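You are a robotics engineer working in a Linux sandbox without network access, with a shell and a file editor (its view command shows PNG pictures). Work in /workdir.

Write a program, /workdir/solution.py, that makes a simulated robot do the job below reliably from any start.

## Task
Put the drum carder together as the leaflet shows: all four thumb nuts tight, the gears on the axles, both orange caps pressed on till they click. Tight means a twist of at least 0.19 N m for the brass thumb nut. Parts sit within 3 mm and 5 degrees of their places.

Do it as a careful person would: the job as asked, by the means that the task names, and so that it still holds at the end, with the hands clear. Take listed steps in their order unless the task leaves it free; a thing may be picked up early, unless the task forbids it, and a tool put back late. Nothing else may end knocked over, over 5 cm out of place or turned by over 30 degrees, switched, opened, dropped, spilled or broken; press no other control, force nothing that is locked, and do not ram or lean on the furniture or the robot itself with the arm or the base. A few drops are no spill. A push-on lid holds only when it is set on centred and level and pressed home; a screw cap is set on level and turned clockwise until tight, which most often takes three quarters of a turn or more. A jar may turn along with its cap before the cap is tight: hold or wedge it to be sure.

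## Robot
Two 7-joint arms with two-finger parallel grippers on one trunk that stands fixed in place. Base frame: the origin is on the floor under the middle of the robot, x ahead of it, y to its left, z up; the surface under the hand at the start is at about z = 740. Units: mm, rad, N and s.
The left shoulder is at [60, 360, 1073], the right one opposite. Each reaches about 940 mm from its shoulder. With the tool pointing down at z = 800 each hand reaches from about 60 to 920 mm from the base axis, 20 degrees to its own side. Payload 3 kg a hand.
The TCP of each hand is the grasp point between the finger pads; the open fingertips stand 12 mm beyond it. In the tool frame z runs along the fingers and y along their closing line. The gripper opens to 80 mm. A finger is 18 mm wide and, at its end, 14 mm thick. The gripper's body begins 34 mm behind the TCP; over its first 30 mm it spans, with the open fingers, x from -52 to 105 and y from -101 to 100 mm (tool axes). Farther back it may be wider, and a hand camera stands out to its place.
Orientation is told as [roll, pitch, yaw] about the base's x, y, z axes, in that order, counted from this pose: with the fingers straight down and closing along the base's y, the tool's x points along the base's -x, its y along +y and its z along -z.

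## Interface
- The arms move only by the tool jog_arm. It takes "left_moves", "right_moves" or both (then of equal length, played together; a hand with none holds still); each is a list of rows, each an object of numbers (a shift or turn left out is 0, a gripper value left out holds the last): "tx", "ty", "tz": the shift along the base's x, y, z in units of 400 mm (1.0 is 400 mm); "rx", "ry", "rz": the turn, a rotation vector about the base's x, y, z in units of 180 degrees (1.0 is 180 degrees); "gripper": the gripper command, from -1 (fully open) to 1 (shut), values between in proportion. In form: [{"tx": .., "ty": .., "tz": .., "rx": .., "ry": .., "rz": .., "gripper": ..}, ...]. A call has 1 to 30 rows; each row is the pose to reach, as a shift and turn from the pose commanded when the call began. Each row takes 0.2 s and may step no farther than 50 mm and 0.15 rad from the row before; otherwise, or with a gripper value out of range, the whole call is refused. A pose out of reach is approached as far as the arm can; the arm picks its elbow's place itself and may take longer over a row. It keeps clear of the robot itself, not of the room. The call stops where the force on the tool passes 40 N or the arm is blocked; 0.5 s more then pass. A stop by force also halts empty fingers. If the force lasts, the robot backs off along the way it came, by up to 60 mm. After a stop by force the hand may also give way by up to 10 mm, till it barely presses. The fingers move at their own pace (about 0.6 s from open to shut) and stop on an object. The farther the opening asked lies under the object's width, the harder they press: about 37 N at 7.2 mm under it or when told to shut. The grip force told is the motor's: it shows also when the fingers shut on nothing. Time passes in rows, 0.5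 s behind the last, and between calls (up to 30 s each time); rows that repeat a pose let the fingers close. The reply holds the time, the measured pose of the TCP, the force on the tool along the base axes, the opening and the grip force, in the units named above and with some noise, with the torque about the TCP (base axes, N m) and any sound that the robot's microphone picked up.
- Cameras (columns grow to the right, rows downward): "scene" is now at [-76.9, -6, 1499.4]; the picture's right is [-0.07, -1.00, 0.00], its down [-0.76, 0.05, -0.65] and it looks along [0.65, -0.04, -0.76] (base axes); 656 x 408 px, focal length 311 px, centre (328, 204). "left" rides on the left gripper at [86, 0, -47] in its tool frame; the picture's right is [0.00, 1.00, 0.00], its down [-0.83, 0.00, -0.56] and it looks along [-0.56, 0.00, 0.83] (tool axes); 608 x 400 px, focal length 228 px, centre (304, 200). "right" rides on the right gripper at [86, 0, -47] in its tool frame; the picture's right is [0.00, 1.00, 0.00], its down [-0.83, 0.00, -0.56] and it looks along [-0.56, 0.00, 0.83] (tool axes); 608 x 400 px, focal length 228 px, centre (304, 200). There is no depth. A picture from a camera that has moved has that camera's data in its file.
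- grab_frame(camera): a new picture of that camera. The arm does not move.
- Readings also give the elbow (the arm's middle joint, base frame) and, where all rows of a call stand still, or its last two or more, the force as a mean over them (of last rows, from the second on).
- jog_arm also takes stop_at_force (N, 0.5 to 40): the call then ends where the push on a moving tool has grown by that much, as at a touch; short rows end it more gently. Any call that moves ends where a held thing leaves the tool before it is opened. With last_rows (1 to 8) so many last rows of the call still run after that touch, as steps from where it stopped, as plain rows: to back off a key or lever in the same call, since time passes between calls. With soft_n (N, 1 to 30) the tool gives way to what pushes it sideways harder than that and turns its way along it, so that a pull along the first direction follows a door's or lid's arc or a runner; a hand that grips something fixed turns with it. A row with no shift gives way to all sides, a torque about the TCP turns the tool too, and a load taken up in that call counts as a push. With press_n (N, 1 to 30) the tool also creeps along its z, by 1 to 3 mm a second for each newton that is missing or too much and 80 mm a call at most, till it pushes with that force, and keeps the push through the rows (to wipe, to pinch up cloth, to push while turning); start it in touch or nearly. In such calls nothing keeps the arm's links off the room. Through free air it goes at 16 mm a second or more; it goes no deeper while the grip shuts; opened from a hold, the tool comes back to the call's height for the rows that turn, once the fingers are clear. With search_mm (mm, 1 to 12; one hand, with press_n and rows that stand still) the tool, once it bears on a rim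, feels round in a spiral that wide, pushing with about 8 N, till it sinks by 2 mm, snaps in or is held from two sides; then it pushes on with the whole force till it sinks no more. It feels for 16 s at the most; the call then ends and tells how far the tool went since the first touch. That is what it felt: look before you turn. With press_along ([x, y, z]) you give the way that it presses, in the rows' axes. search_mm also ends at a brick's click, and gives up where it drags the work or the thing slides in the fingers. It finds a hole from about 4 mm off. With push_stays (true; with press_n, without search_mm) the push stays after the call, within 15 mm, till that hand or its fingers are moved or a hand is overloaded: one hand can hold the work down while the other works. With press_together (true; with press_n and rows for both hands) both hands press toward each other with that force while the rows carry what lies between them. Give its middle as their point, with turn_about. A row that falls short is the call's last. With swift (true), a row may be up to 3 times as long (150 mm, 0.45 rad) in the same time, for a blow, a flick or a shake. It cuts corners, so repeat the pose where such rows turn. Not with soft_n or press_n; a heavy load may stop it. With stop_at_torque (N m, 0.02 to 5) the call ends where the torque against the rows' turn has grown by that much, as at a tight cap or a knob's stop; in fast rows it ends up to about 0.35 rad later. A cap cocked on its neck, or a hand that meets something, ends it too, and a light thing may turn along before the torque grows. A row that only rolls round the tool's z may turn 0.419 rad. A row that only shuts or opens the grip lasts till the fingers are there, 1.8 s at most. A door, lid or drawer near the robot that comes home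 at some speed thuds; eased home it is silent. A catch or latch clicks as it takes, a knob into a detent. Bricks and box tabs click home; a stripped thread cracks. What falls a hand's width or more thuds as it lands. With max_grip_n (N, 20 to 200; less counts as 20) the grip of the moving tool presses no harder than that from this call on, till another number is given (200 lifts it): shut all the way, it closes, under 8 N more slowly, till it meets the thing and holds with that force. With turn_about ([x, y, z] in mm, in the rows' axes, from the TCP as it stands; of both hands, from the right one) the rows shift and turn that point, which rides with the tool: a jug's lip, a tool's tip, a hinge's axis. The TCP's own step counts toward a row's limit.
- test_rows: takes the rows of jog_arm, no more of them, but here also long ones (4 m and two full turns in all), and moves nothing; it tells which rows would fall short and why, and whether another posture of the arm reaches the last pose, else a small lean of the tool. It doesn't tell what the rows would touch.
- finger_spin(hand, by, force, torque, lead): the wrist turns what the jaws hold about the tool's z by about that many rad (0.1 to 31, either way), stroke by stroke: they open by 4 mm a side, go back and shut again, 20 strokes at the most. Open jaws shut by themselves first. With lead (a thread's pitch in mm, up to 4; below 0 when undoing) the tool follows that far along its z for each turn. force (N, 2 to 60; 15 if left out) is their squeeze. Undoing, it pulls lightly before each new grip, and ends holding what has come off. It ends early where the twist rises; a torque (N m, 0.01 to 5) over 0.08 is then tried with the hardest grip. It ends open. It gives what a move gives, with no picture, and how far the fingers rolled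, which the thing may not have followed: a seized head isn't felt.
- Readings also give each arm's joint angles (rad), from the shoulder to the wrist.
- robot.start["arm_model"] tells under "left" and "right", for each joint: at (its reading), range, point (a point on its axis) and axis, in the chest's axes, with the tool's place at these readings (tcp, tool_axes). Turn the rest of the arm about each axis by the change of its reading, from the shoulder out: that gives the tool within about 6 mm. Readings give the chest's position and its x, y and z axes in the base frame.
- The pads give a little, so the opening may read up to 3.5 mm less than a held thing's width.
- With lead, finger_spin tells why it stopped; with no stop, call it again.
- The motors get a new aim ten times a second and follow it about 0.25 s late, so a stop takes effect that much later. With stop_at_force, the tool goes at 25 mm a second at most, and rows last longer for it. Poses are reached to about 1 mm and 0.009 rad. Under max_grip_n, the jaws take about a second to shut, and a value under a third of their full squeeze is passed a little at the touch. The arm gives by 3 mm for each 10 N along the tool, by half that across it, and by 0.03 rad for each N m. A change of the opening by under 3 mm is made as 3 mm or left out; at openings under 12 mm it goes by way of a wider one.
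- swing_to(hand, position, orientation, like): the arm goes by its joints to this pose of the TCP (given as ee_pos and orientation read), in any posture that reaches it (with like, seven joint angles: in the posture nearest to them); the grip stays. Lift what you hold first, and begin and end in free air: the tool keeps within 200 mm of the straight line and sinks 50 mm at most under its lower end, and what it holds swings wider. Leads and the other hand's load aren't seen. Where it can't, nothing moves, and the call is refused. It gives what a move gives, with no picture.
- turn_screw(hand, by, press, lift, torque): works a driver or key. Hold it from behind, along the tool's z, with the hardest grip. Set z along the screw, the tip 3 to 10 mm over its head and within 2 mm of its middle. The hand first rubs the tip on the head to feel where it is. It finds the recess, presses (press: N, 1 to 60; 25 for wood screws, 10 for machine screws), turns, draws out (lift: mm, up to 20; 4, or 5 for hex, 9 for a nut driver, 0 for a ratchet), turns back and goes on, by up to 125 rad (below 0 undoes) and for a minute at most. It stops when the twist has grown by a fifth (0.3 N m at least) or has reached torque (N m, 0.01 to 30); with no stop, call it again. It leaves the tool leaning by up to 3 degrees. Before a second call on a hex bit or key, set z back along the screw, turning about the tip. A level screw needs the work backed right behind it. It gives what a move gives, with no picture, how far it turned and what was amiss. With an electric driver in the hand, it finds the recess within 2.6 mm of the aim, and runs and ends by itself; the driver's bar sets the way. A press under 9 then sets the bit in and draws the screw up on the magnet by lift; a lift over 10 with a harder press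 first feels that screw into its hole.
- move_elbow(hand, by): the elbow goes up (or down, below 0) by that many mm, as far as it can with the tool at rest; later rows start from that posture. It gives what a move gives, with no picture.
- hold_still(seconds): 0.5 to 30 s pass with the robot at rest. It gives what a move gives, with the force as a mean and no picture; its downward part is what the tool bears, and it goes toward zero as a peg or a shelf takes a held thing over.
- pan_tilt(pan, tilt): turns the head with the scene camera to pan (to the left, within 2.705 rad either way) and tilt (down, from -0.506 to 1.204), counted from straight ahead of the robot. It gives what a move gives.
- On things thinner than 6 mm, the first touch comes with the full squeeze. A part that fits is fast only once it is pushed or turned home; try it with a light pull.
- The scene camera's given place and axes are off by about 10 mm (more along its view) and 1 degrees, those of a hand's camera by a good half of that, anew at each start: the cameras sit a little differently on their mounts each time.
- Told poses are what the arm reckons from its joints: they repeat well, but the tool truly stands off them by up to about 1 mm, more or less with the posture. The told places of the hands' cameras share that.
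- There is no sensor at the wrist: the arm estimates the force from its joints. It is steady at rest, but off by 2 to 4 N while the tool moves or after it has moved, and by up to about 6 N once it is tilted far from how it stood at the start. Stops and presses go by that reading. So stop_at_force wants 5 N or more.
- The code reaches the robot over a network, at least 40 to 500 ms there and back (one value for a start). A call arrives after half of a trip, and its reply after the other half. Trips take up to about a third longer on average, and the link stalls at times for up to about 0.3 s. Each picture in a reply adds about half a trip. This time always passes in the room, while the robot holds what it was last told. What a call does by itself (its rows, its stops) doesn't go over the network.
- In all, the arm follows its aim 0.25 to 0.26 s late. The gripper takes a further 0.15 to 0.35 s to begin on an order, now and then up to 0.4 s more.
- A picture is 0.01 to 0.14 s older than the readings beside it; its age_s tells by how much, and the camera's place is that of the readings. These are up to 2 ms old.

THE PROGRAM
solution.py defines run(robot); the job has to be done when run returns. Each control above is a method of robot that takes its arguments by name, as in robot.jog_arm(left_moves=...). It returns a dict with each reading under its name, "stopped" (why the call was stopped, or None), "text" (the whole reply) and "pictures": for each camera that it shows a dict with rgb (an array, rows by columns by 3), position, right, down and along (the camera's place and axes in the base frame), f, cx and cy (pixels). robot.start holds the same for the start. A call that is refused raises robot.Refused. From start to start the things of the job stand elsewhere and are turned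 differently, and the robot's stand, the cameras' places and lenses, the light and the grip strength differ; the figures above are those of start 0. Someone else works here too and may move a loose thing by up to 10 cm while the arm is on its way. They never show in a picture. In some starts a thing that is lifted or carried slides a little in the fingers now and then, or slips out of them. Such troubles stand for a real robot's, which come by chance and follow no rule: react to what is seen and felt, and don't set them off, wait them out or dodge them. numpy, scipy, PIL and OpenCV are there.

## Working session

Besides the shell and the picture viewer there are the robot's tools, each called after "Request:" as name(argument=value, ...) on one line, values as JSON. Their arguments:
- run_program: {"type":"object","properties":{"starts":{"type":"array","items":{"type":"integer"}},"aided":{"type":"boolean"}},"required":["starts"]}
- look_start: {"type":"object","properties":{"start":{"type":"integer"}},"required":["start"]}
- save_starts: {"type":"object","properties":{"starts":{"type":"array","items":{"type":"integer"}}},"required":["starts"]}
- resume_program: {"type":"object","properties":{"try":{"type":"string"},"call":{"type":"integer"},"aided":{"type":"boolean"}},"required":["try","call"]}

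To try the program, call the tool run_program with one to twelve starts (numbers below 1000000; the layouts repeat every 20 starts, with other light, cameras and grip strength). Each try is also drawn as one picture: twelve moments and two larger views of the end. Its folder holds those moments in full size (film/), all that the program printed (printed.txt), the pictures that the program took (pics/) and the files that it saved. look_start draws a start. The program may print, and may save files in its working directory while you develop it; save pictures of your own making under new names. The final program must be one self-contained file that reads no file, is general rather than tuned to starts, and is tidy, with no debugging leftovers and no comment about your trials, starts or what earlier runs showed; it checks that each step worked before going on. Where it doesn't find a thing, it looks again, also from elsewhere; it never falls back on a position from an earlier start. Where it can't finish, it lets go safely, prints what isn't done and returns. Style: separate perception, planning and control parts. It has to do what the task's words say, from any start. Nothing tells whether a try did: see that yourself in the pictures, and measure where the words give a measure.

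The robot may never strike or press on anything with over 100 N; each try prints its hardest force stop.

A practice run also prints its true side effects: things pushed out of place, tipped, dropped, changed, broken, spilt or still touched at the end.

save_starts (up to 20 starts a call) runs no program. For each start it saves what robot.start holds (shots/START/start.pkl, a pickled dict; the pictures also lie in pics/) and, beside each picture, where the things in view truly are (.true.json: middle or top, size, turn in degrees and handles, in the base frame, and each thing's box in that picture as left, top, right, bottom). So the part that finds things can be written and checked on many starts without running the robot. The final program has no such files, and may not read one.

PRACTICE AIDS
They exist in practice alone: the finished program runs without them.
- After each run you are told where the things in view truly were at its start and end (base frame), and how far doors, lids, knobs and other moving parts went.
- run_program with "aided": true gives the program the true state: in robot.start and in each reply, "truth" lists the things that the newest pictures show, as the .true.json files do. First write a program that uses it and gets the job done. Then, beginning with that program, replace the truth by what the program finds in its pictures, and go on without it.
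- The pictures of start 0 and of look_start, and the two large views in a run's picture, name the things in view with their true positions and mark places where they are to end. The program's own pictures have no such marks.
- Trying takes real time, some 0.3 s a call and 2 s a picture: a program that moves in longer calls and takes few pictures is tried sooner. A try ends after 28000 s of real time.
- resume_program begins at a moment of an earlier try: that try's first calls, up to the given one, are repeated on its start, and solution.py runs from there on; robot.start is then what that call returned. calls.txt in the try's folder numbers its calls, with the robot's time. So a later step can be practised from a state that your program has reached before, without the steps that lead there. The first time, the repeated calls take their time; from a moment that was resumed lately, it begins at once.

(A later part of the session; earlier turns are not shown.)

```bash
cd /workdir && wc -l dev/src/*.py dev/*.py && cat dev/hooks.py && cat dev/src/a_geometry.py
```

```text
   297 dev/src/a_geometry.py
   219 dev/src/b_models.py
   202 dev/src/c_edges.py
    62 dev/src/d_calibration.py
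   185 dev/src/e_finding.py
   254 dev/src/e_scene.py
    99 dev/src/f_reach.py
   421 dev/src/g_planner.py
   151 dev/src/h_control.py
   322 dev/src/i_skills.py
   170 dev/src/j_job.py
    34 dev/base.py
    38 dev/cal0.py
     9 dev/ed.py
   144 dev/exp_ctl.py
   111 dev/hooks.py
    63 dev/off.py
    31 dev/plan_test.py
    11 dev/sheet.py
     9 dev/t.py
     8 dev/t1.py
   144 dev/tools.py
    34 dev/x1.py
  3018 total


# ---------------- development hooks (not part of the final program)
import os, pickle, time, traceback
np.set_printoptions(precision=1, suppress=True, linewidth=200)
_LOG = open('log.txt', 'a'); _J = {}; _VIEWS = []
def log(*a):
    j = _J.get('job'); _LOG.write(f"{j.skills.link.state['time'] if j else 0:7.1f} #{_J.get('calls', 0):<4d} " + ' '.join(map(str, a)) + '\n'); _LOG.flush()
def _tw(A, B):
    t = twist_between(A, B); return np.r_[t[:3], np.degrees(t[3:])]
def _rel(F, T): return _tw(np.eye(4), inverse(F) @ T)
def _td(T, F):
    l, y = lean_and_yaw(inverse(F) @ T); return f"{np.round((inverse(F) @ T)[:3, 3]).astype(int)} y{y:.0f} l{np.degrees(l[:2]).round().astype(int)}"
def _wrap(owner, name, before=None, after=None):
    f = getattr(owner, name) if not isinstance(owner, dict) else owner[name]
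    def g(*a, **k):
        t = time.process_time(); memo = before(*a, **k) if before else None
        try: r = f(*a, **k)
        except Setback as e:
            if not getattr(e, 'told', 0): e.told = 1; log('!! SETBACK in', name, ':', str(e)[:200])
            raise
        if after: after(r, memo, time.process_time() - t, *a, **k)
        return r
    if isinstance(owner, dict): owner[name] = g
    else: setattr(owner, name, g)
def _act(r, m, t, link, control, **k):
    _J['calls'] = _J.get('calls', 0) + 1; st = link.state
    heard = re.search(r'heard:.*', st['text'])
    if heard: log('   HEARD', heard[0][:100])
    if st['stopped'] and not re.search('as was asked', st['stopped']): log('   stopped:', st['stopped'][:260])
    if control != 'jog_arm': log('   ', control, st.get('fingers rolled'), st.get(k.get('hand', 'left') + '_torque'), st.get(k.get('hand', 'left') + '_ee_pos'), st.get(k.get('hand', 'left') + '_width'))
    for s in ('left', 'right'):
        if np.linalg.norm(st[s + '_force']) > 12 and not _J.get('quiet'): log('   force', s, st[s + '_force'])
_wrap(Link, 'act', after=_act)
def _look(v, m, t, arm):
    _J['calls'] = _J.get('calls', 0) + 1; v.name = len(_VIEWS)
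    _VIEWS.append(dict(side=arm.side, told=v.told, width=v.width, err=arm.camera.error, call=_J['calls'], time=arm.link.state['time'], load=arm.load and (arm.load.part.kind.name, arm.load.pose), scene=_scene_data()))
    pickle.dump(_VIEWS[-1], open('views.pkl', 'ab'))
_wrap(Arm, 'look', after=_look)
def _moved(r, m, t, arm, *poses, **k):
    d = gap(poses[-1], arm.tool)
    if not r and 'press_n' not in k and (d[0] > 4 or d[1] > 2) and not _J.get('quiet'): log('   off by', np.array(d), arm.side, np.array(arm.reading('joint angles')).round(2).tolist(), np.round(arm.reach.posture(poses[-1]), 2).tolist())
_wrap(Arm, 'move', after=_moved)
_wrap(Arm, 'go'); _wrap(Skills, 'travel'); _wrap(Skills, 'put_on'); _wrap(Skills, 'take'); _wrap(Job, 'advance'); _wrap(Skills, 'size_up')
def _scene_data():
    sc = _J['job'].scene
    return dict(board=sc.board, base=sc.base.pose, parts=[(p.pose, p.seat, p.last_seen) for p in sc.parts])
def _checkpoint():
    j = _J['job']; A = j.skills.arms
    if any(a.load for a in A.values()): return
    os.makedirs('/workdir/dev/ckpt', exist_ok=True); st = j.skills.link.state
    key = '%.1f_%.0f' % (st['time'], st['left_ee_pos'][0] + st['right_ee_pos'][1])
    pickle.dump(dict(scene=_scene_data(), calls=_J.get('calls', 0), arms={s: (a.aim, a.camera.error, a.easy_posture) for s, a in A.items()}, model=_J['model']), open(f'/workdir/dev/ckpt/{key}.pkl', 'wb'))
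def _plan(job, plan, lifted=True):
    sc = job.scene; g = plan.put.goal
    log('PLAN', plan.pick.part.kind.name, plan.side, 'pick', _td(plan.pick.pose @ plan.hold.tool, sc.board), 'o%.0f' % plan.pick.opening, '| put', _td(g.pose() @ plan.hold.tool, g.frame), 'short', plan.put.short, 'bs', plan.put.backstop, 'seat' if g.seat else 'SPARE', '' if lifted else 'HOME')
_wrap(Job, 'carry_out', before=_plan)
_wrap(Job, 'advance', before=lambda job, kind: (_checkpoint(), log('==', kind.name)))
_wrap(Job, 'find_again', before=lambda job, part: log('FIND AGAIN', part.kind.name, part.last_seen), after=lambda r, m, t, job, part: log('  found', _rel(job.scene.board, part.pose), 'cpu %.0f' % t))
_wrap(Job, 'screw_down', before=lambda job, part, seat: log('SCREW', seat))
_wrap(Planner, 'next_move', after=lambda r, m, t, *a, **k: (t > 20 or not r) and log('  planner cpu %.0f' % t, bool(r)))
_wrap(Planner, 'placing', after=lambda r, m, t, pl, side, part, hold, goals: goals and log('  placing', r and (_td(r.goal.pose() @ hold.tool, r.goal.frame), r.short, r.goal.seat)))
_wrap(Scene, 'take_stock', after=lambda r, m, t, sc, v: log('stock', r, 'cpu %.0f' % t, _tw(np.eye(4), sc.board), [p.kind.name for p in sc.parts if p.pose is None]))
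_wrap(globals(), 'calibrate', after=lambda r, m, t, c, v: log('calibrate', r, c.error[:3], np.degrees(c.error[3:]), 'cpu %.0f' % t))
def _rating(r, m, t, sc, *a): _J['rating'] = r[1]
_wrap(Scene, 'settle', after=_rating); _wrap(Scene, 'trace', after=_rating)
_wrap(Scene, 'trace', after=lambda r, m, t, sc, part, starts, v: log('   trace', len(starts), 'r%.2f' % r[1], _rel(sc.carder, r[0]), 'v', v[-1].name))
_wrap(Scene, 'search', after=lambda r, m, t, sc, parts, v, *a, **k: log('   search', parts[0].kind.name, r, 'cpu %.0f' % t))
_wrap(Scene, 'follow', before=lambda sc, p, v: p.pose, after=lambda r, m, t, sc, p, v: log('   follow', r and _tw(m, p.pose), 'r%.2f' % _J['rating'], 'v', v[-1].name))
def _fit(r, m, t, shape, *a, **k):
    if _J.get('job') and shape is _J['job'].scene.assembly: _J['cscore'] = max(_J.get('cscore', 0), r.score)
_wrap(globals(), 'fit_edges', after=_fit)
def _fc(sc, v): _J['cscore'] = 0; return sc.carder
_wrap(Scene, 'follow_carder', before=_fc, after=lambda r, m, t, sc, v: log('   carder', r, _rel(m, sc.carder)[[0, 1, 2, 5]], 's%.2f' % _J['cscore'], 'v', v[-1].name, 'cpu %.0f' % t if t > 3 else ''))
_wrap(Scene, 'axle_shift', after=lambda r, *a: log('   axle shift %.1f' % r))
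_wrap(Scene, 'mount', after=lambda r, m, t, sc, p, seat: log('MOUNTED', p.kind.name, seat))
_wrap(globals(), 'seen_in_hand', after=lambda r, m, t, shape, starts, v: _J.setdefault('seen', []).append('%s %.2f' % (_tw(starts[0], r.pose)[[0, 2, 4]] if len(starts) < 3 else '*', r.score)))
_wrap(globals(), 'slide_in_hand', after=lambda r, m, t, kind, T, e, v: log('   in hand', *_J.pop('seen'), 'v', v[-1].name, '' if r is None else 'SLID %s' % _tw(T, r @ T)[[0, 2, 4]]))
_wrap(Arm, 'twist', before=lambda arm, *a: (arm.tool, arm.width), after=lambda r, m, t, arm, T, pace, torque: r and log('   twist stopped after %.0f' % gap(m[0], arm.tool)[1], 'limit', torque, 'w', m[1], 'z %.1f' % _rel(_J['job'].scene.carder, arm.tool)[2]))
_wrap(Skills, 'check_grip', before=lambda sk, arm, part, hold, planned: log('   grip', arm.width, 'err', _tw(planned, inverse(arm.tool) @ part.pose)))
def _where(arm, tag):
    g = _J.get('goal')
    if g and arm.load: log('  ', tag, _rel(g.frame @ pose(g.place[:3, 3]), arm.tool @ arm.load.pose @ pose(rotation=g.place[:3, :3].T)), 'F', arm.force)
_wrap(Skills, 'put_on', before=lambda sk, arm, put, h: _J.update(goal=put.goal), after=lambda *a: _J.update(goal=None))
_wrap(Skills, 'line_up', after=lambda r, m, t, sk, arm, g: _where(arm, 'lined up'))
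_wrap(Arm, 'feel_in', before=lambda arm, *a: _where(arm, 'CAUGHT'), after=lambda r, m, t, arm, *a: _where(arm, 'felt'))
_wrap(Skills, 'let_go', before=lambda sk, arm: _where(arm, 'letting go'))
def _snap(sk, arm, g): _J['quiet'] = _J['push'] = 1
_wrap(Skills, 'snap_on', before=_snap, after=lambda *a: _J.update(quiet=0, push=0))
_wrap(Arm, 'move', after=lambda r, m, t, arm, *a, **k: _J.get('push') and _where(arm, 'push'))
_run, _init, _bearings = run, Job.__init__, Job.get_bearings
def _job_init(job, robot):
    st = robot.start; state = None
    if st['time'] > 0:
        def _off(f):
            t, p = map(float, f[:-4].split('_')); return abs(t - st['time']) + abs(p - st['left_ee_pos'][0] - st['right_ee_pos'][1])
        state = pickle.load(open('/workdir/dev/ckpt/' + min(os.listdir('/workdir/dev/ckpt'), key=_off), 'rb'))
        st.setdefault('arm_model', state['model']); st['arm_model'] = state['model']
    _init(job, robot); _J.update(job=job, model=st['arm_model'])
    if state:
        sc, d = job.scene, state['scene']; sc.board, sc.base.pose = d['board'], d['base']; _J['calls'] = state['calls']
        for p, (T, seat, last) in zip(sc.parts, d['parts']):
            p.pose, p.last_seen = T, last
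            if seat: sc.mount(p, seat)
        for s, a in job.skills.arms.items(): a.aim, a.camera.error, a.easy_posture = state['arms'][s]
        job.get_bearings = lambda: None
Job.__init__ = _job_init
def run(robot):
    try: _run(robot)
    except Exception: log(traceback.format_exc()); print(traceback.format_exc()[-400:])
    log('END')
import collections
import contextlib
import copy
import functools
import itertools
import re
from dataclasses import dataclass

import cv2
import numpy as np
from scipy.ndimage import maximum_filter
from scipy.optimize import least_squares
from scipy.spatial import ConvexHull
from scipy.spatial.transform import Rotation


# =====================================================================================
# Geometry: poses are 4 x 4 matrices, lengths are in mm
# =====================================================================================

EX, EY, EZ = np.eye(3)


def unit(v):
    v = np.asarray(v, float)
    return v / np.maximum(np.linalg.norm(v, axis=-1, keepdims=True), 1e-12)


def pose(position=(0, 0, 0), rotation=np.eye(3)):
    T = np.eye(4)
    T[:3, :3], T[:3, 3] = rotation, position
    return T


def shift(x=0.0, y=0.0, z=0.0):
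    return pose((x, y, z))


def turn(axis, degrees):
    return pose(rotation=Rotation.from_rotvec(unit(axis) * np.radians(degrees)).as_matrix())


def inverse(T):
    return pose(-T[:3, :3].T @ T[:3, 3], T[:3, :3].T)


def apply(T, points):
    return np.asarray(points, float) @ T[:3, :3].T + T[:3, 3]


def moved(T, offset):
    """T shifted along the base axes."""
    return pose(T[:3, 3] + offset, T[:3, :3])


def twisted(T, twist):
    """T shifted by twist[:3] and turned about its own origin by twist[3:], in base axes."""
    return pose(T[:3, 3] + twist[:3], Rotation.from_rotvec(twist[3:]).as_matrix() @ T[:3, :3])


def twist_between(A, B):
    return np.r_[B[:3, 3] - A[:3, 3], Rotation.from_matrix(B[:3, :3] @ A[:3, :3].T).as_rotvec()]


def gap(A, B):
    """Distance in mm and angle in degrees between two poses."""
    twist = twist_between(A, B)
    return np.linalg.norm(twist[:3]), np.degrees(np.linalg.norm(twist[3:]))


def angle(a, b):
    return np.degrees(np.arccos(np.clip(unit(a) @ unit(b), -1, 1)))


def heading(v):
    return np.degrees(np.arctan2(v[1], v[0]))


def wrap(degrees):
    return (degrees + 180) % 360 - 180


def nearest_rotation(M):
    u, _, vt = np.linalg.svd(M)
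    return u @ vt


def aligned(T, own_axis, direction):
    """T turned about its origin by the least angle that lays own_axis along direction."""
    now = T[:3, :3] @ own_axis
    normal = np.cross(now, unit(direction))
    if np.linalg.norm(normal) < 1e-9:
        normal = np.cross(now, np.roll(np.abs(now), 1) + [0.3, 0.2, 0.1])
    return twisted(T, np.r_[0, 0, 0, unit(normal) * np.radians(angle(now, direction))])


def spread(length, step):
    """Evenly spaced midpoints of an interval that is centred on zero."""
    count = max(1, int(round(length / step)))
    return ((np.arange(count) + 0.5) / count - 0.5) * length


class Box:
    """A block between two limits on each axis. Only outlined solids have edges to match."""

    def __init__(self, x, y, z, colour=None, outlined=True):
        limits = np.array([x, y, z], float)
        self.centre, self.half = limits.mean(1), np.abs(limits[:, 1] - limits[:, 0]) / 2
        self.colour, self.outlined, self.volume = colour, outlined, 8 * self.half.prod()

    def distance(self, points):
        q = np.abs(points - self.centre) - self.half
        return np.linalg.norm(np.maximum(q, 0), axis=-1) + np.minimum(q.max(-1), 0)

    def blocks(self, points, eye):
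        ray = eye - points
        ray = np.where(np.abs(ray) < 1e-9, 1e-9, ray)
        a = (self.centre - self.half - points) / ray
        b = (self.centre + self.half - points) / ray
        return np.maximum(np.minimum(a, b).max(-1), 0) < np.minimum(np.maximum(a, b).min(-1), 1)

    def surface(self, step):
        """Points on the faces, with their normals."""
        points, normals = [], []
        for k, side in itertools.product(range(3), (-1, 1)):
            axes = [[side * h] if i == k else spread(2 * h, step) for i, h in enumerate(self.half)]
            grid = np.stack(np.meshgrid(*axes), -1).reshape(-1, 3)
            points.append(self.centre + grid)
            normals.append(np.tile(side * np.eye(3)[k], (len(grid), 1)))
        return np.vstack(points), np.vstack(normals)

    def hull(self, step):
        """Points on the faces, edges and corners."""
        axes = [np.linspace(-h, h, int(np.ceil(2 * h / step)) + 1) for h in self.half]
        grid = np.stack(np.meshgrid(*axes), -1).reshape(-1, 3)
        return self.centre + grid[(np.abs(grid) > self.half - 1e-6).any(1)]

    def edges(self, eye, step):
        """Edges that face the eye: points, tangents, outward directions, and if on the outline."""
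        found = []
        for k, si, sj in itertools.product(range(3), (-1, 1), (-1, 1)):
            i, j = (k + 1) % 3, (k + 2) % 3
            ni, nj, along = si * np.eye(3)[i], sj * np.eye(3)[j], np.eye(3)[k]
            points = (self.centre + ni * self.half[i] + nj * self.half[j]
                      + spread(2 * self.half[k] - 1, step)[:, None] * along)
            found.append(facing_edge(points, along, ni, nj, 2 * self.half[j], 2 * self.half[i], eye))
        return found


class Rod:
    """A cylinder along axis 0, 1 or 2, between two limits, through the point centre."""

    def __init__(self, axis, radius, limits, centre=(0, 0, 0), colour=None, outlined=True, ends=(-1, 1)):
        self.axis, self.a, self.b = np.roll(np.eye(3), -axis, 0)
        self.radius, self.half = radius, abs(limits[1] - limits[0]) / 2
        self.centre = np.array(centre, float)
        self.centre[axis] = np.mean(limits)
        self.colour, self.outlined, self.ends = colour, outlined, ends
        self.volume = 2 * np.pi * radius ** 2 * self.half

    def distance(self, points):
        d = points - self.centre
        q = np.stack([np.hypot(d @ self.a, d @ self.b) - self.radius, np.abs(d @ self.axis) - self.half], -1)
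        return np.linalg.norm(np.maximum(q, 0), axis=-1) + np.minimum(q.max(-1), 0)

    def blocks(self, points, eye):
        frame = np.stack([self.a, self.b, self.axis], 1)
        start, ray = (points - self.centre) @ frame, (eye - points) @ frame
        ray = np.where(np.abs(ray) < 1e-9, 1e-9, ray)
        square = (ray[..., :2] ** 2).sum(-1)
        middle = -(start[..., :2] * ray[..., :2]).sum(-1) / square
        reach = middle ** 2 - ((start[..., :2] ** 2).sum(-1) - self.radius ** 2) / square
        root = np.sqrt(np.maximum(reach, 0))
        a, b = (-self.half - start[..., 2]) / ray[..., 2], (self.half - start[..., 2]) / ray[..., 2]
        first = np.maximum(np.maximum(middle - root, np.minimum(a, b)), 0)
        return (reach > 0) & (first < np.minimum(np.minimum(middle + root, np.maximum(a, b)), 1))

    def ring(self, radius, step):
        turns = spread(2 * np.pi, min(step / max(radius, 1e-6), 0.55))
        return np.cos(turns)[:, None] * self.a + np.sin(turns)[:, None] * self.b

    def surface(self, step):
        out = self.ring(self.radius, step)
        levels = spread(2 * self.half, step)
        points = [self.centre + out * self.radius + h * self.axis for h in levels]
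        normals = [out] * len(levels)
        for side, r in itertools.product((-1, 1), spread(self.radius, step) + self.radius / 2):
            points.append(self.centre + self.ring(r, step) * r + side * self.half * self.axis)
            normals.append(np.tile(side * self.axis, (len(points[-1]), 1)))
        return np.vstack(points), np.vstack(normals)

    def hull(self, step):
        rim = self.centre + self.ring(self.radius, step) * self.radius
        return np.vstack([self.surface(step)[0], rim + self.half * self.axis, rim - self.half * self.axis])

    def edges(self, eye, step):
        out = self.ring(self.radius, step)
        found = [facing_edge(self.centre + out * self.radius + side * self.half * self.axis,
                             np.cross(self.axis, out), out, side * self.axis,
                             2 * self.half, 2 * self.radius, eye) for side in self.ends]
        x, y = (eye - self.centre) @ self.a, (eye - self.centre) @ self.b
        if np.hypot(x, y) > 1.2 * self.radius:
            for side in (-1, 1):
                t = np.arctan2(y, x) + side * np.arccos(self.radius / np.hypot(x, y))
                normal = np.cos(t) * self.a + np.sin(t) * self.b
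                points = self.centre + normal * self.radius + spread(2 * self.half, step)[:, None] * self.axis
                found.append(np.hstack([points, np.tile(np.r_[self.axis, normal, 1], (len(points), 1))]))
        return found


def facing_edge(points, tangent, n1, n2, width1, width2, eye):
    """Rows of point, tangent, outward direction and outline flag for an edge between two faces.

    A crease is left out where one of its faces is too narrow in view to tell its edges apart."""
    tangent, n1, n2 = (np.broadcast_to(v, points.shape) for v in (tangent, n1, n2))
    sight = eye - points
    distance = np.linalg.norm(sight, axis=1)
    w1, w2 = ((n * sight).sum(1) * w / distance ** 2 for n, w in ((n1, width1), (n2, width2)))
    outline = (w1 > 0) != (w2 > 0)
    keep = outline | (np.minimum(w1, w2) > 0.013)
    return np.hstack([points, tangent, unit(n1 + n2), outline[:, None]])[keep]


class Mark:
    """An outline on a face: a hole's mouth or the border of an inlay."""

    def __init__(self, points, tangents, normal):
        self.centre = points.mean(0)
        self.offsets, self.tangents, self.normal = points - self.centre, tangents, np.array(normal, float)

    @classmethod
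    def circle(cls, centre, normal, radius):
        rod = Rod(int(np.argmax(np.abs(normal))), radius, (0, 0))
        out = rod.ring(radius, 2.0)
        return cls(np.array(centre, float) + out * radius, np.cross(rod.axis, out), normal)

    @classmethod
    def line(cls, corners, normal, step=4.0):
        points, tangents = [], []
        for a, b in zip(np.array(corners[:-1], float), np.array(corners[1:], float)):
            places = spread(np.linalg.norm(b - a) - 1, step)
            points.append((a + b) / 2 + places[:, None] * unit(b - a))
            tangents.append(np.tile(unit(b - a), (len(places), 1)))
        return cls(np.vstack(points), np.vstack(tangents), normal)

    def edges(self, eye, step):
        points = self.centre + self.offsets
        rows = np.hstack([points, self.tangents, np.tile(np.r_[self.normal, 0], (len(points), 1))])
        return [rows[unit(eye - points) @ self.normal > 0.3]]


class Shape:
    """A rigid thing made of solids, with marks on their faces and cuts where edges are missing."""

    def __init__(self, solids, marks=(), cuts=(), bulk=(), step=4.0, grain=6.0):
        self.solids, self.marks, self.cuts, self.step = list(solids), list(marks), list(cuts), step
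        self.bulk = list(bulk)
        self.body = self.solids + self.bulk
        self.points = np.vstack([s.hull(grain) for s in self.body])
        self.low, self.high = self.points.min(0), self.points.max(0)
        self.centre = (self.low + self.high) / 2
        self.radius = np.linalg.norm(self.points - self.centre, axis=1).max()

    @classmethod
    def joined(cls, pieces):
        """One shape out of pairs of a shape and its offset."""
        def gathered(name):
            found = [(copy.copy(item), offset) for shape, offset in pieces for item in getattr(shape, name)]
            for item, offset in found:
                item.centre = item.centre + offset
            return [item for item, _ in found]
        return cls(*map(gathered, ("solids", "marks", "cuts", "bulk")), step=5.0)

    def distance(self, points):
        return np.min([s.distance(points) for s in self.body], 0)

    def blocks(self, points, eye):
        return np.any([s.blocks(points, eye) for s in self.solids], 0)

    def edges(self, eye):
        """The edge samples that the shape itself does not hide from the eye."""
        rows = np.vstack([e for s in self.solids if s.outlined for e in s.edges(eye, self.step)]
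                         + [np.zeros((0, 10))])
        for cut in self.cuts:
            rows = rows[cut.distance(rows[:, :3]) > 0]
        rows = np.vstack([rows] + [e for m in self.marks for e in m.edges(eye, self.step)])
        return rows[~self.blocks(rows[:, :3] + 0.6 * rows[:, 6:9], eye)]

    def resting_sides(self):
        """The shape's own directions that can point down on a flat top, but for tall stances."""
        mass = np.average([s.centre for s in self.solids], 0, [s.volume for s in self.solids])
        hull, sides = ConvexHull(self.points - mass), []
        for corners, plane in zip(hull.points[hull.simplices], hull.equations):
            shares = np.linalg.lstsq(corners.T, plane[:3], rcond=None)[0]
            if shares.min() > -1e-9 and -plane[3] < 47 and all(angle(plane[:3], side) > 5 for side in sides):
                sides.append(plane[:3])
        return sides
```

```bash
cd /workdir && cat dev/src/b_models.py
```

```text
# =====================================================================================
# The kit and the hand. The carder's frame lies on top of the base, amid the four studs:
# x runs from the chute to the brush, y from the front to the back, z up. Every part is
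# described as it stands in the finished carder, about an origin of its own.
# =====================================================================================

UP, DOWN, FRONT = (0, 0, 1), (0, 0, -1), (0, -1, 0)
SIDES = (-1, 1)
STUD_X, STUD_Y, STUD_TOP = 76.0, 34.0, 102.0
PIN_X, PIN_Y, PIN_TOP = -102.0, 12.0, 12.0
SMALL_AXLE_X, LARGE_AXLE_X, AXLE_Z, AXLE_TIP = -51.0, 18.0, 56.5, -90.5
BOARD_THICKNESS = 7.0


def holes(places, half_height, radius=3.2):
    return [Mark.circle((x, y, s * half_height), (0, 0, s), radius) for x, y in places for s in SIDES]


def base_shape():
    solids = [Box((-122, 122), (-52, 52), (-14.5, 0), "wood")]
    solids += [Rod(2, 2.9, (0, STUD_TOP), (sx * STUD_X, sy * STUD_Y, 0), ends=(1,)) for sx in SIDES for sy in SIDES]
    solids += [Rod(2, 2.9, (0, PIN_TOP), (PIN_X, s * PIN_Y, 0), ends=(1,)) for s in SIDES]
    label = Mark.line([(x, -52, z) for x, z in ((-36, -14), (36, -14), (36, -3.5), (-36, -3.5), (-36, -14))], -EY)
    return Shape(solids, [label], bulk=[Box((-115, 115), (-45, 45), (-20, -14.5))], step=5.0)


def wall_shape():
    marks, notches = holes([(-STUD_X, 0), (STUD_X, 0)], 31), []
    for x, s in itertools.product((SMALL_AXLE_X, LARGE_AXLE_X), SIDES):
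        notches.append(Box((x - 5.4, x + 5.4), (-8, 8), (20.5, 32)))
        marks.append(Mark.line([(x + s * 5.4, -7, 31), (x + s * 5.4, 7, 31)], UP))
        marks.append(Mark.line([(x + a, s * 7, z) for a, z in ((-11.5, 31), (-11.5, 12), (11.5, 12), (11.5, 31))], s * EY))
    return Shape([Box((-88, 88), (-7, 7), (-31, 31), "walnut")], marks, notches)


def rail_shape():
    return Shape([Box((-88, 88), (-7, 7), (-7, 7), "green")], holes([(-STUD_X, 0), (STUD_X, 0)], 7))


def cross_bar_shape(colour, blade):
    return Shape([Box((-7, 7), (-44, 44), (-5, 5), colour), blade], holes([(0, -STUD_Y), (0, STUD_Y)], 5))


def chute_shape():
    return Shape([Box((-14, 14), (-22, 22), (0, 32.5), "wood"), Box((-20, 38), (-25, 25), (32.5, 34), "steel")]
                 + [Box((-20, 20), (s * 23.5, s * 25), (34, 44), "steel") for s in SIDES], step=3.0)


def drum_shape(radius, colour):
    """radius is that of the wooden core. Cloth and wire teeth lie around it."""
    return Shape([Rod(1, radius + 1.3, (-22, 22), colour=colour), Rod(1, radius, (-24.1, 24.1), colour="wood"),
                  Rod(1, 8, (-25.3, 25.3), outlined=False),
                  Rod(1, 4.7, (AXLE_TIP + 0.5, -25.3), ends=(-1,)), Rod(1, 4.7, (25.3, 42), ends=(1,))],
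                 bulk=[Rod(1, radius + 6, (-25, 25))], step=3.0)


def gear_shape(radius, colour, crank=()):
    solids = [Rod(1, radius, (-5.1, 5.1), colour=colour)]
    solids += [Rod(1, 10.8, (s * 5, s * 17.7), colour=colour, ends=(s,)) for s in SIDES]
    return Shape(solids + list(crank), [Mark.circle((0, s * 17.7, 0), s * EY, 5) for s in SIDES], step=3.0)


def crank_solids():
    return [Box((-6, 6), (-17.7, -12.5), (-45.5, -8), "black"),
            Rod(1, 6.7, (-47.5, -17.7), (0, 0, -39.2), "wood", ends=(-1,))]


def nut_shape():
    return Shape([Rod(2, 12.5, (-2.3, 7), colour="brass"), Rod(2, 7, (-7, -2.3), colour="brass", ends=(-1,))],
                 holes([(0, 0)], 7, 2.7), step=2.5)


def cap_shape():
    return Shape([Rod(1, 8.3, (-8, 8), colour="orange")], [Mark.circle((0, 8, 0), EY, 5.3)], step=2.0)


def cradle(x, y, half_width, near, far, height):
    return [Box((x - half_width, x + half_width), (y + s * near, y + s * far), (0, height)) for s in SIDES]


# The kit's board, the racks on it and the leaflet that leans behind them, about the middle of the board's top.
BOARD = Shape([Box((-299.5, 299.5), (-274.5, 274.5), (-BOARD_THICKNESS, 0))], step=15.0, grain=600.0)
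RACKS = Shape([Box((-286, -203), (-42, 28), (0, 13))]
              + cradle(-156.3, -6.5, 29, 41, 49.5, 7) + cradle(-151, -198, 44.5, 14, 22, 7)
              + cradle(231.5, 35, 13, 29, 37, 53) + cradle(261, -149, 13, 29, 37, 33)
              + cradle(71, -198, 19, 7.3, 13.2, 53.5) + cradle(171, -198, 19, 7.3, 13.2, 53.5))
LEAFLET = Shape([Box((-218, 222), (0, 315), (-80, 0))], grain=600.0)
LEAFLET_ON_BOARD = shift(0, 100, 0) @ turn(EX, 60)
TABLE = Shape([Box((-900, 900), (-900, 900), (-200, -BOARD_THICKNESS))], grain=1800.0)


@dataclass(eq=False)
class Kind:
    """What is known of a part before it is seen."""
    name: str
    shape: Shape
    seats: list = ()            # its places in the carder
    racks: list = ()            # its poses on the board, if it has a rack
    pinches: list = ()          # where it can be held: point, closing axis, width and how much less well
    odd_pinches: list = ()      # further ones, good only for setting it right when it lies awry
    stances: list = ()          # its own directions that can point down when it is set on the bare board
    entry: float = 0.0          # how far from its seat it first meets the studs, the walls or the axle
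    way: tuple = UP             # the side from which it goes on
    early: float = 0.0          # how far short of its seat it may be let go
    thread: float = 0.0         # how far from its seat it has to be screwed on
    axis: np.ndarray = None     # the axis about which it looks and fits the same
    twins: list = ()            # other ways round in which it looks the same
    turns: list = ()            # other ways round in which it fits
    leanings: tuple = ()        # degrees by which it may lean on a step

    def resting_poses(self):
        sides = self.shape.resting_sides() + [apply(turn(EX, lean), DOWN) for lean in self.leanings]
        if self.axis is not None:
            sides = {round(float(side @ self.axis) * 8): side for side in sides}.values()
        return [self.standing(side) for side in sides]

    def standing(self, side):
        """The pose in which the part stands on the plane z = 0 with one of its own directions down."""
        T = aligned(np.eye(4), np.array(side, float), DOWN)
        return moved(T, -EZ * apply(T, self.shape.points)[:, 2].min())

    def spun(self, T):
        """Poses that come to the same as T."""
        if self.axis is None:
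            return [T]
        level = np.cross(EZ, T[:3, :3] @ self.axis)
        T = aligned(T, EX, np.sign(level @ T[:3, 0] + 1e-9) * level) if np.linalg.norm(level) > 0.02 else T
        return [T @ turn(self.axis, degrees) for degrees in range(0, 360, 10)]

    def nearest(self, T, reference):
        """Of the poses that look the same as T, the one that is turned least from the reference."""
        poses = [T @ twin for twin in [np.eye(4), *self.twins]]
        if self.axis is not None:
            poses = [pose(P[:3, 3], aligned(reference, self.axis, P[:3, :3] @ self.axis)[:3, :3]) for P in poses]
        return min(poses, key=lambda P: gap(P, reference)[1])

    def alike(self, A, B, mm=7, degrees=15):
        """Whether two poses come to nearly the same for this part."""
        return gap(A, B)[0] < mm and gap(A, self.nearest(B, A))[1] < degrees


HALF_TURNS = [turn(axis, 180) for axis in (EX, EY, EZ)]
BAR_PINCHES = [((0, s * 36, 0), EX, 14, 0) for s in SIDES]
AXLE_PINCHES = [((0, y, 0), EX, 9.4, 0) for y in (-55, 36)]

BASE = Kind("base", base_shape(), racks=[shift(19.5, 0, 20)])
WALL = Kind("side wall", wall_shape(), [(0, s * STUD_Y, 31) for s in SIDES],
            racks=[shift(x, -7.5, 34) @ turn(EZ, 90) for x in (-221.5, -267.5)],
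            pinches=[((x, 0, 21), EY, 14, abs(x) / 60) for x in (0, -25, 40)],
            odd_pinches=([((x, s * 2.5, 0), EZ, 62, 0) for x in (-66, -25, 40, 66) for s in SIDES]
                         + [((s * 64, 0, 20), EY, 14, 0) for s in SIDES]),
            stances=[DOWN, EX, -EX], entry=STUD_TOP)
CHUTE = Kind("feed chute", chute_shape(), [(PIN_X, 0, 0)],
             pinches=[((x, 0, 39), EY, 50, (x + 8) / 30) for x in (-8, 0, 8)],
             odd_pinches=[((0, 0, z), EY, 44, 0) for z in (8, 20)] + [((0, s * 14, 8), EX, 28, 0) for s in SIDES],
             stances=[DOWN, unit((-32.5, 0, -6))], entry=PIN_TOP)
SMALL_DRUM = Kind("small drum", drum_shape(14.1, "blue"), [(SMALL_AXLE_X, 0, AXLE_Z)], racks=[shift(261, -149, 30)],
                  pinches=[((0, 0, 0), EX, 40.2, 0)], odd_pinches=AXLE_PINCHES, entry=27, axis=EY)
LARGE_DRUM = Kind("large drum", drum_shape(40.1, "red"), [(LARGE_AXLE_X, 0, AXLE_Z)], racks=[shift(231.5, 35, 50)],
                  pinches=[((0, 0, 25), EY, 50, 0)], odd_pinches=AXLE_PINCHES, entry=53, axis=EY)
RAIL = Kind("bearing rail", rail_shape(), [(0, s * STUD_Y, 69) for s in SIDES],
            racks=[shift(x, -7.5, 14) @ turn(EZ, 90) for x in (-136.3, -176.3)],
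            pinches=[((s * 36, 0, 3), EY, 14, 0) for s in SIDES],
            odd_pinches=([((x, s * 2.5, 0), EZ, 14, 0) for x in (-64, 64) for s in SIDES]
                         + [((x, 0, 2.5), EY, 14, 0) for x in (-78, -64, 0, 64, 78)]),
            stances=[DOWN, EX, -EX], entry=40, early=16, twins=HALF_TURNS, turns=[turn(EZ, 180)])
GUARD = Kind("drum guard", cross_bar_shape("red", Box((7, 28), (-25, 25), (-5, 0), "red")), [(-STUD_X, 0, 81)],
             racks=[shift(-186, -198.5, 12)], pinches=BAR_PINCHES, odd_pinches=[((21, 0, -2.5), EY, 50, 0)],
             stances=[DOWN, -EX], entry=26, early=4)
BRUSH = Kind("brush bar", cross_bar_shape("wood", Box((-14, -7), (-23, 23), (-4, 3), "black")), [(STUD_X, 0, 81)],
             racks=[shift(-118, -198.5, 12)], pinches=BAR_PINCHES,
             odd_pinches=[((x, s * 34, 0), EZ, 10, 0) for x in (-2.5, 2.5) for s in SIDES],
             stances=[DOWN, EY, -EY], entry=26, early=4)
NUT = Kind("thumb nut", nut_shape(), [(sx * STUD_X, sy * STUD_Y, 93) for sx in SIDES for sy in SIDES],
           pinches=[((0, 0, 2.3), EY, 25, 0)], odd_pinches=[((0, 0, z), EY, 25, 0) for z in (0, 4.5)],
           stances=[DOWN, EX], entry=16, thread=7, axis=EZ, leanings=(22, 50))
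BLACK_GEAR = Kind("crank gear", gear_shape(23.6, "black", crank_solids()), [(LARGE_AXLE_X, -59, AXLE_Z)],
                  racks=[shift(171, -198, 52.3)],
                  pinches=[((0, 0, 0), apply(turn(EY, degrees), EX), 47.2, 0) for degrees in range(0, 180, 12)],
                  entry=49, way=FRONT, turns=[turn(EY, degrees) for degrees in range(12, 360, 12)])
WHITE_GEAR = Kind("white gear", gear_shape(44.8, "white"), [(SMALL_AXLE_X, -59, AXLE_Z)], racks=[shift(71, -198, 52.3)],
                  pinches=[((0, 0, 34), EY, 10.2, 0)], odd_pinches=[((0, s * 13, 0), EX, 21.6, 0) for s in SIDES],
                  stances=[DOWN], entry=49, way=FRONT, early=26, axis=EY, twins=[turn(EZ, 180)], turns=[turn(EZ, 180)])
CAP = Kind("axle cap", cap_shape(), [(x, -85.5, AXLE_Z) for x in (SMALL_AXLE_X, LARGE_AXLE_X)],
           racks=[shift(x, -124.5, 8.3) for x in (-164.8, -214.8)],
           pinches=[((0, y, 0), EX, 16.6, -y / 20) for y in (-1, -4)], odd_pinches=[((0, 3, 0), EX, 16.6, 0)],
           stances=[DOWN], entry=13, way=FRONT, axis=EY)
STEPS = [WALL, CHUTE, SMALL_DRUM, LARGE_DRUM, RAIL, GUARD, BRUSH, NUT, BLACK_GEAR, WHITE_GEAR, CAP]


@functools.lru_cache(None)
def finger_shape(width):
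    """Both fingers in the tool frame."""
    solids = []
    for s, inner in itertools.product(SIDES, [width / 2]):
        solids += [Box((-9, 9), (s * inner, s * (inner + 14)), (-6, 12)),
                   Box((-9.5, 9.5), (s * (inner + 7), s * (inner + 20)), (-14, -6)),
                   Box((-10, 10), (s * (inner + 11), s * (inner + 25)), (-22, -14)),
                   Box((-10.5, 10.5), (s * (inner + 8), s * (inner + 26)), (-34, -22))]
    return Shape(solids)


def pad_outline(width):
    """The edges of the finger pads that the hand's camera sees, in the tool frame."""
    marks = []
    for s in SIDES:
        for normal, *ends in ((EX, (8.9, 2, 10.25), (8.9, 12, 10.25)), (EX, (8.9, 9.3, 9.2), (8.9, 9.3, -4.2)),
                              (EX, (8.9, 14.33, 8.2), (8.9, 14.33, -4.2)), (-EZ, (8.9, 7.97, -5.25), (-7.7, 7.97, -5.25)),
                              (-EZ, (-7.73, 2, -5.25), (-7.73, 7.5, -5.25))):
            marks.append(Mark.line([(x, s * (width / 2 + y), z) for x, y, z in ends], normal, 1.0))
    return Shape([Box((-1, 1), (-1, 1), (-40, -38), outlined=False)], marks)


PALM = Shape([Box((-21, 21), (-101, 101), (-50, -34)), Box((-26, 26), (-102, 102), (-75, -50)),
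              Box((-32, 32), (-102, 102), (-104, -75)), Box((-52, -26), (-18, 18), (-82, -45)),
              Box((77, 108), (-18, 18), (-84, -48)), Box((26, 77), (-17, 17), (-110, -60)),
              Rod(2, 48, (-150, -104)), Rod(2, 85, (-260, -150))], grain=25.0)
```

```bash
cd /workdir && cat dev/src/f_reach.py dev/src/h_control.py
```

```text
# =====================================================================================
# Planning: what an arm can reach, and how it gets there
# =====================================================================================

TOOL_DOWN = np.diag([-1.0, 1.0, -1.0])


def downward(position, yaw=0.0, pitch=0.0):
    """A tool pose with the fingers down. A pitch above zero raises the camera's side."""
    return pose(position) @ turn(EZ, yaw) @ turn(EY, pitch) @ pose(rotation=TOOL_DOWN)


def lean_and_yaw(T):
    """A tool's orientation as a turn about the upright and a lean (rotation vector) after it."""
    upright = aligned(T, EZ, -EZ)
    return twist_between(upright, T)[3:], heading(-upright[:3, 0])


def paced(start, poses, step, radians=0.14):
    """The way from start through the poses, cut into equal rows of at most step mm and so many radians."""
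    poses = [start] + list(poses)
    twists = [twist_between(a, b) for a, b in zip(poses, poses[1:])]
    lengths = [max(np.linalg.norm(t[:3]) / step, np.linalg.norm(t[3:]) / radians, 1e-6) for t in twists]
    marks = np.r_[0, np.cumsum(lengths)]
    rows = []
    for mark in np.linspace(0, marks[-1], int(np.ceil(marks[-1])) + 1)[1:]:
        k = min(np.searchsorted(marks, mark) - 1, len(twists) - 1)
        rows.append(twisted(poses[k], twists[k] * (mark - marks[k]) / lengths[k]))
    return rows


class Reach:
    """An arm's posture for a tool pose, reckoned from its links with the elbow up."""
    SLACK = 32.0

    def __init__(self, model, chest):
        points, axes = apply(chest, model["point"]), np.array(model["axis"]) @ chest[:3, :3].T
        tool = chest @ pose(model["tcp"], nearest_rotation(np.array(model["tool_axes"]).T))
        self.shoulder, elbow, wrist = points[0], points[3], points[4]
        self.upper, self.fore = np.linalg.norm(elbow - self.shoulder), np.linalg.norm(wrist - elbow)
        x, y, z = apply(inverse(tool), wrist)
        self.aside, self.behind = np.hypot(x, y), -z
        self.crook = np.radians(min(angle(axes[4], wrist - elbow), angle(-axes[4], wrist - elbow)))
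        self.sense = np.sign(axes[6] @ tool[:3, 2])
        self.roll_zero = model["at"][6] + self.sense * np.arctan2(y, x)
        self.roll_range = np.array(model["range"][6])
        self.longest = self.upper + self.fore - self.SLACK

    def posture(self, poses):
        """The span from shoulder to wrist, the wrist's bend and the last joint's angle."""
        poses = np.asarray(poses)
        axis = poses[..., :3, 2]
        heel = poses[..., :3, 3] - self.behind * axis
        forearm, outward = unit(heel - self.shoulder), unit((heel - self.shoulder) * [1, 1, 0])
        for _ in range(4):
            pointer = forearm + 0.3 * outward
            inward = -unit(pointer - axis * (pointer * axis).sum(-1, keepdims=True))
            line = heel + self.aside * inward - self.shoulder
            span, along = np.linalg.norm(line, axis=-1), unit(line)
            above = unit(EZ - along * along[..., 2:])
            slope = self.crook + np.arccos(np.clip(
                (span ** 2 + self.fore ** 2 - self.upper ** 2) / (2 * span * self.fore), -1, 1))
            forearm = along * np.cos(slope)[..., None] - above * np.sin(slope)[..., None]
        roll = self.roll_zero - self.sense * np.arctan2(
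            (inward * poses[..., :3, 1]).sum(-1), (inward * poses[..., :3, 0]).sum(-1))
        middle = self.roll_range.mean()
        bend = np.arctan2(-(forearm * inward).sum(-1), (forearm * axis).sum(-1))
        return span, bend, middle + np.radians(wrap(np.degrees(roll - middle)))

    def strain(self, poses):
        """Zero for easy poses, growing toward the arm's limits, and infinite beyond them."""
        span, bend, roll = self.posture(poses)
        spare = np.ptp(self.roll_range) / 2 - np.abs(roll - self.roll_range.mean())
        room = np.stack([(self.longest - span) / 50, (span - 250) / 60, (bend + 0.1) / 0.6,
                         (2.6 - bend) / 0.6, (spare - 0.15) / 0.5])
        return np.where(room.min(0) < 0, np.inf, (np.clip(1 - room, 0, 1) ** 2).sum(0))

    def drawn_in(self, T):
        """The pose, moved level toward the shoulder as far as the arm needs."""
        inward = unit((self.shoulder - T[:3, 3]) * [1, 1, 0])
        for _ in range(40):
            if self.posture(T)[0] < self.longest - 3:
                break
            T = moved(T, 4 * inward)
        return T

    def sweep(self, start, end):
        """Poses along the straight way, turning in the sense that the last joint allows."""
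        (lean0, yaw0), (lean1, yaw1) = lean_and_yaw(start), lean_and_yaw(end)
        bearings = [heading(T[:3, 3] - self.shoulder) for T in (start, end)]
        rolled = np.degrees(self.posture(end)[2] - self.posture(start)[2])
        expected = wrap(bearings[1] - bearings[0]) - self.sense * rolled
        turned = expected + wrap(yaw1 - yaw0 - expected)
        count = int(max(1, gap(start, end)[0] / 30, abs(turned) / 12, np.linalg.norm(lean1 - lean0) / 0.2) + 0.99)
        return [twisted(downward(start[:3, 3] + t * (end[:3, 3] - start[:3, 3]), yaw0 + t * turned),
                        np.r_[0, 0, 0, lean0 + t * (lean1 - lean0)])
                for t in np.arange(1, count + 1) / count]


# =====================================================================================
# Control: one arm with its gripper and camera
# =====================================================================================

class Setback(Exception):
    """A step did not work out. The job goes on from what a new look shows."""


class Link:
    """The robot, its latest readings and the number of clicks that it has heard."""

    def __init__(self, robot):
        self.robot, self.state, self.clicks = robot, robot.start, 0

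    def act(self, control, **arguments):
        """Calls a control. Returns why it stopped early, or None."""
        try:
            self.state = getattr(self.robot, control)(**arguments)
        except self.robot.Refused as refusal:
            raise Setback(f"{control} was refused: {refusal}") from None
        self.clicks += bool(re.search(r"heard:.*(snap|click)", self.state["text"]))
        return self.state["stopped"]


def as_row(origin, T, width):
    twist = twist_between(origin, T) / np.r_[400, 400, 400, np.pi, np.pi, np.pi]
    row = dict(zip(("tx", "ty", "tz", "rx", "ry", "rz"), map(float, twist)))
    if width is not None:
        row["gripper"] = float(np.clip(1 - width / 40, -1, 1))
    return row


@dataclass(eq=False)
class Load:
    """A part in the fingers, with its pose in the tool frame and a picture of it at that pose."""
    part: Part
    pose: np.ndarray
    width: float
    picture: View

    @property
    def hold(self):
        return Hold(inverse(self.pose), self.width)


class Arm:
    ROWS_PER_CALL = 22

    def __init__(self, link, side):
        self.link, self.side, self.camera, self.load = link, side, Camera(), None
        chest = pose(link.state["chest position"], nearest_rotation(np.array(link.state["chest axes"]).T))
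        self.reach = Reach(link.state["arm_model"][side], chest)
        self.easy_posture = list(self.reading("joint angles"))
        self.aim = self.tool

    def reading(self, name):
        return self.link.state[f"{self.side}_{name}"]

    @property
    def tool(self):
        return pose(self.reading("ee_pos"), Rotation.from_euler("xyz", self.reading("orientation")).as_matrix() @ TOOL_DOWN)

    @property
    def width(self):
        return self.reading("width")

    @property
    def force(self):
        return np.array(self.reading("force"), float)

    @property
    def burden(self):
        """The held part's shape and its pose in the tool frame, or None."""
        return self.load and (self.load.part.kind.shape, self.load.pose)

    @property
    def askew(self):
        """Whether the arm has wound itself out of the posture that the plans reckon with."""
        return abs(self.reading("joint angles")[6] - self.reach.posture(self.tool)[2]) > 0.6

    def is_at(self, T, mm=6.0):
        distance, degrees = gap(T, self.tool)
        return distance < mm and degrees < 3

    def play(self, rows, **options):
        """Plays rows, each a pose and an opening or None, in one call. Returns why it stopped early, or None."""
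        moves = [as_row(self.aim, T, width) for T, width in rows]
        stopped = self.link.act("jog_arm", **{f"{self.side}_moves": moves}, **options)
        astray = "press_n" in options or "out of reach" in self.link.state["text"] or gap(rows[-1][0], self.tool)[0] > 12
        self.aim = self.tool if stopped or astray else rows[-1][0]
        self.notice_loss()
        return stopped

    def move(self, *poses, step=45.0, rest=1, width=None, **options):
        """Goes through the poses as far as it can. Returns why it was stopped, or None."""
        while poses:
            rows = paced(self.aim, poses, step)
            rows, poses = rows[:self.ROWS_PER_CALL], rows[self.ROWS_PER_CALL:]
            stopped = self.play([(T, width) for T in rows + rows[-1:] * (0 if poses else rest)], **options)
            if stopped or not self.is_at(rows[-1], 15):
                return stopped
        return None

    def notice_loss(self):
        if self.load and self.width < self.load.width / 2:
            part, self.load = self.load.part, None
            part.last_seen = self.tool[:3, 3]
            raise Setback(f"the {part.kind.name} slipped out of the fingers")

    def go(self, *poses, **options):
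        """A move that has to arrive."""
        stopped = self.move(*poses, **options)
        if not stopped and options.get("rest", 1) and not self.is_at(poses[-1], 2.5):
            self.aim = self.tool
            stopped = self.move(poses[-1], **options)
        if stopped or not self.is_at(poses[-1]):
            self.aim = self.tool
            raise Setback(stopped or f"the {self.side} hand fell short")

    def swing(self, T):
        """Goes to a pose in free air by the joints, ending in a posture with the elbow up."""
        orientation = Rotation.from_matrix(T[:3, :3] @ TOOL_DOWN).as_euler("xyz")
        self.link.act("swing_to", hand=self.side, position=T[:3, 3].tolist(), orientation=orientation.tolist(),
                      like=self.easy_posture)
        self.aim = T if self.is_at(T) else self.tool

    def grip(self, width):
        self.move(self.aim, width=width)

    def feel_in(self, direction, force):
        """Presses along a direction and feels round in a spiral till the held part sinks in."""
        self.move(self.aim, rest=2, press_n=force, search_mm=3, press_along=direction.tolist())

    def regrip(self, T, opening, squeeze):
        """Opens the fingers, rolls to a pose about their axis and shuts them again with so many newtons."""
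        rolls_only = angle(self.aim[:3, 2], T[:3, 2]) < 0.01 and gap(self.aim, T)[0] < 0.7
        way = [self.aim] + paced(self.aim, [T], 2, 0.4 if rolls_only else 0.14) + [T]
        if self.play([(P, opening) for P in way] + [(T, 0)], max_grip_n=squeeze):
            raise Setback("the fingers met something")

    def twist(self, T, pace, torque):
        """Rolls on to a pose by so many radians a row. Returns whether that torque stopped it."""
        return bool(self.play([(P, None) for P in paced(self.aim, [T], 2, pace)], stop_at_torque=torque))

    def look(self):
        view = View(self.link.robot.grab_frame(camera=self.side)["pictures"][self.side], self.camera, self.width)
        if self.load:
            view.carried = [(self.load.part.kind.shape, view.tool @ self.load.pose)]
        return view
```

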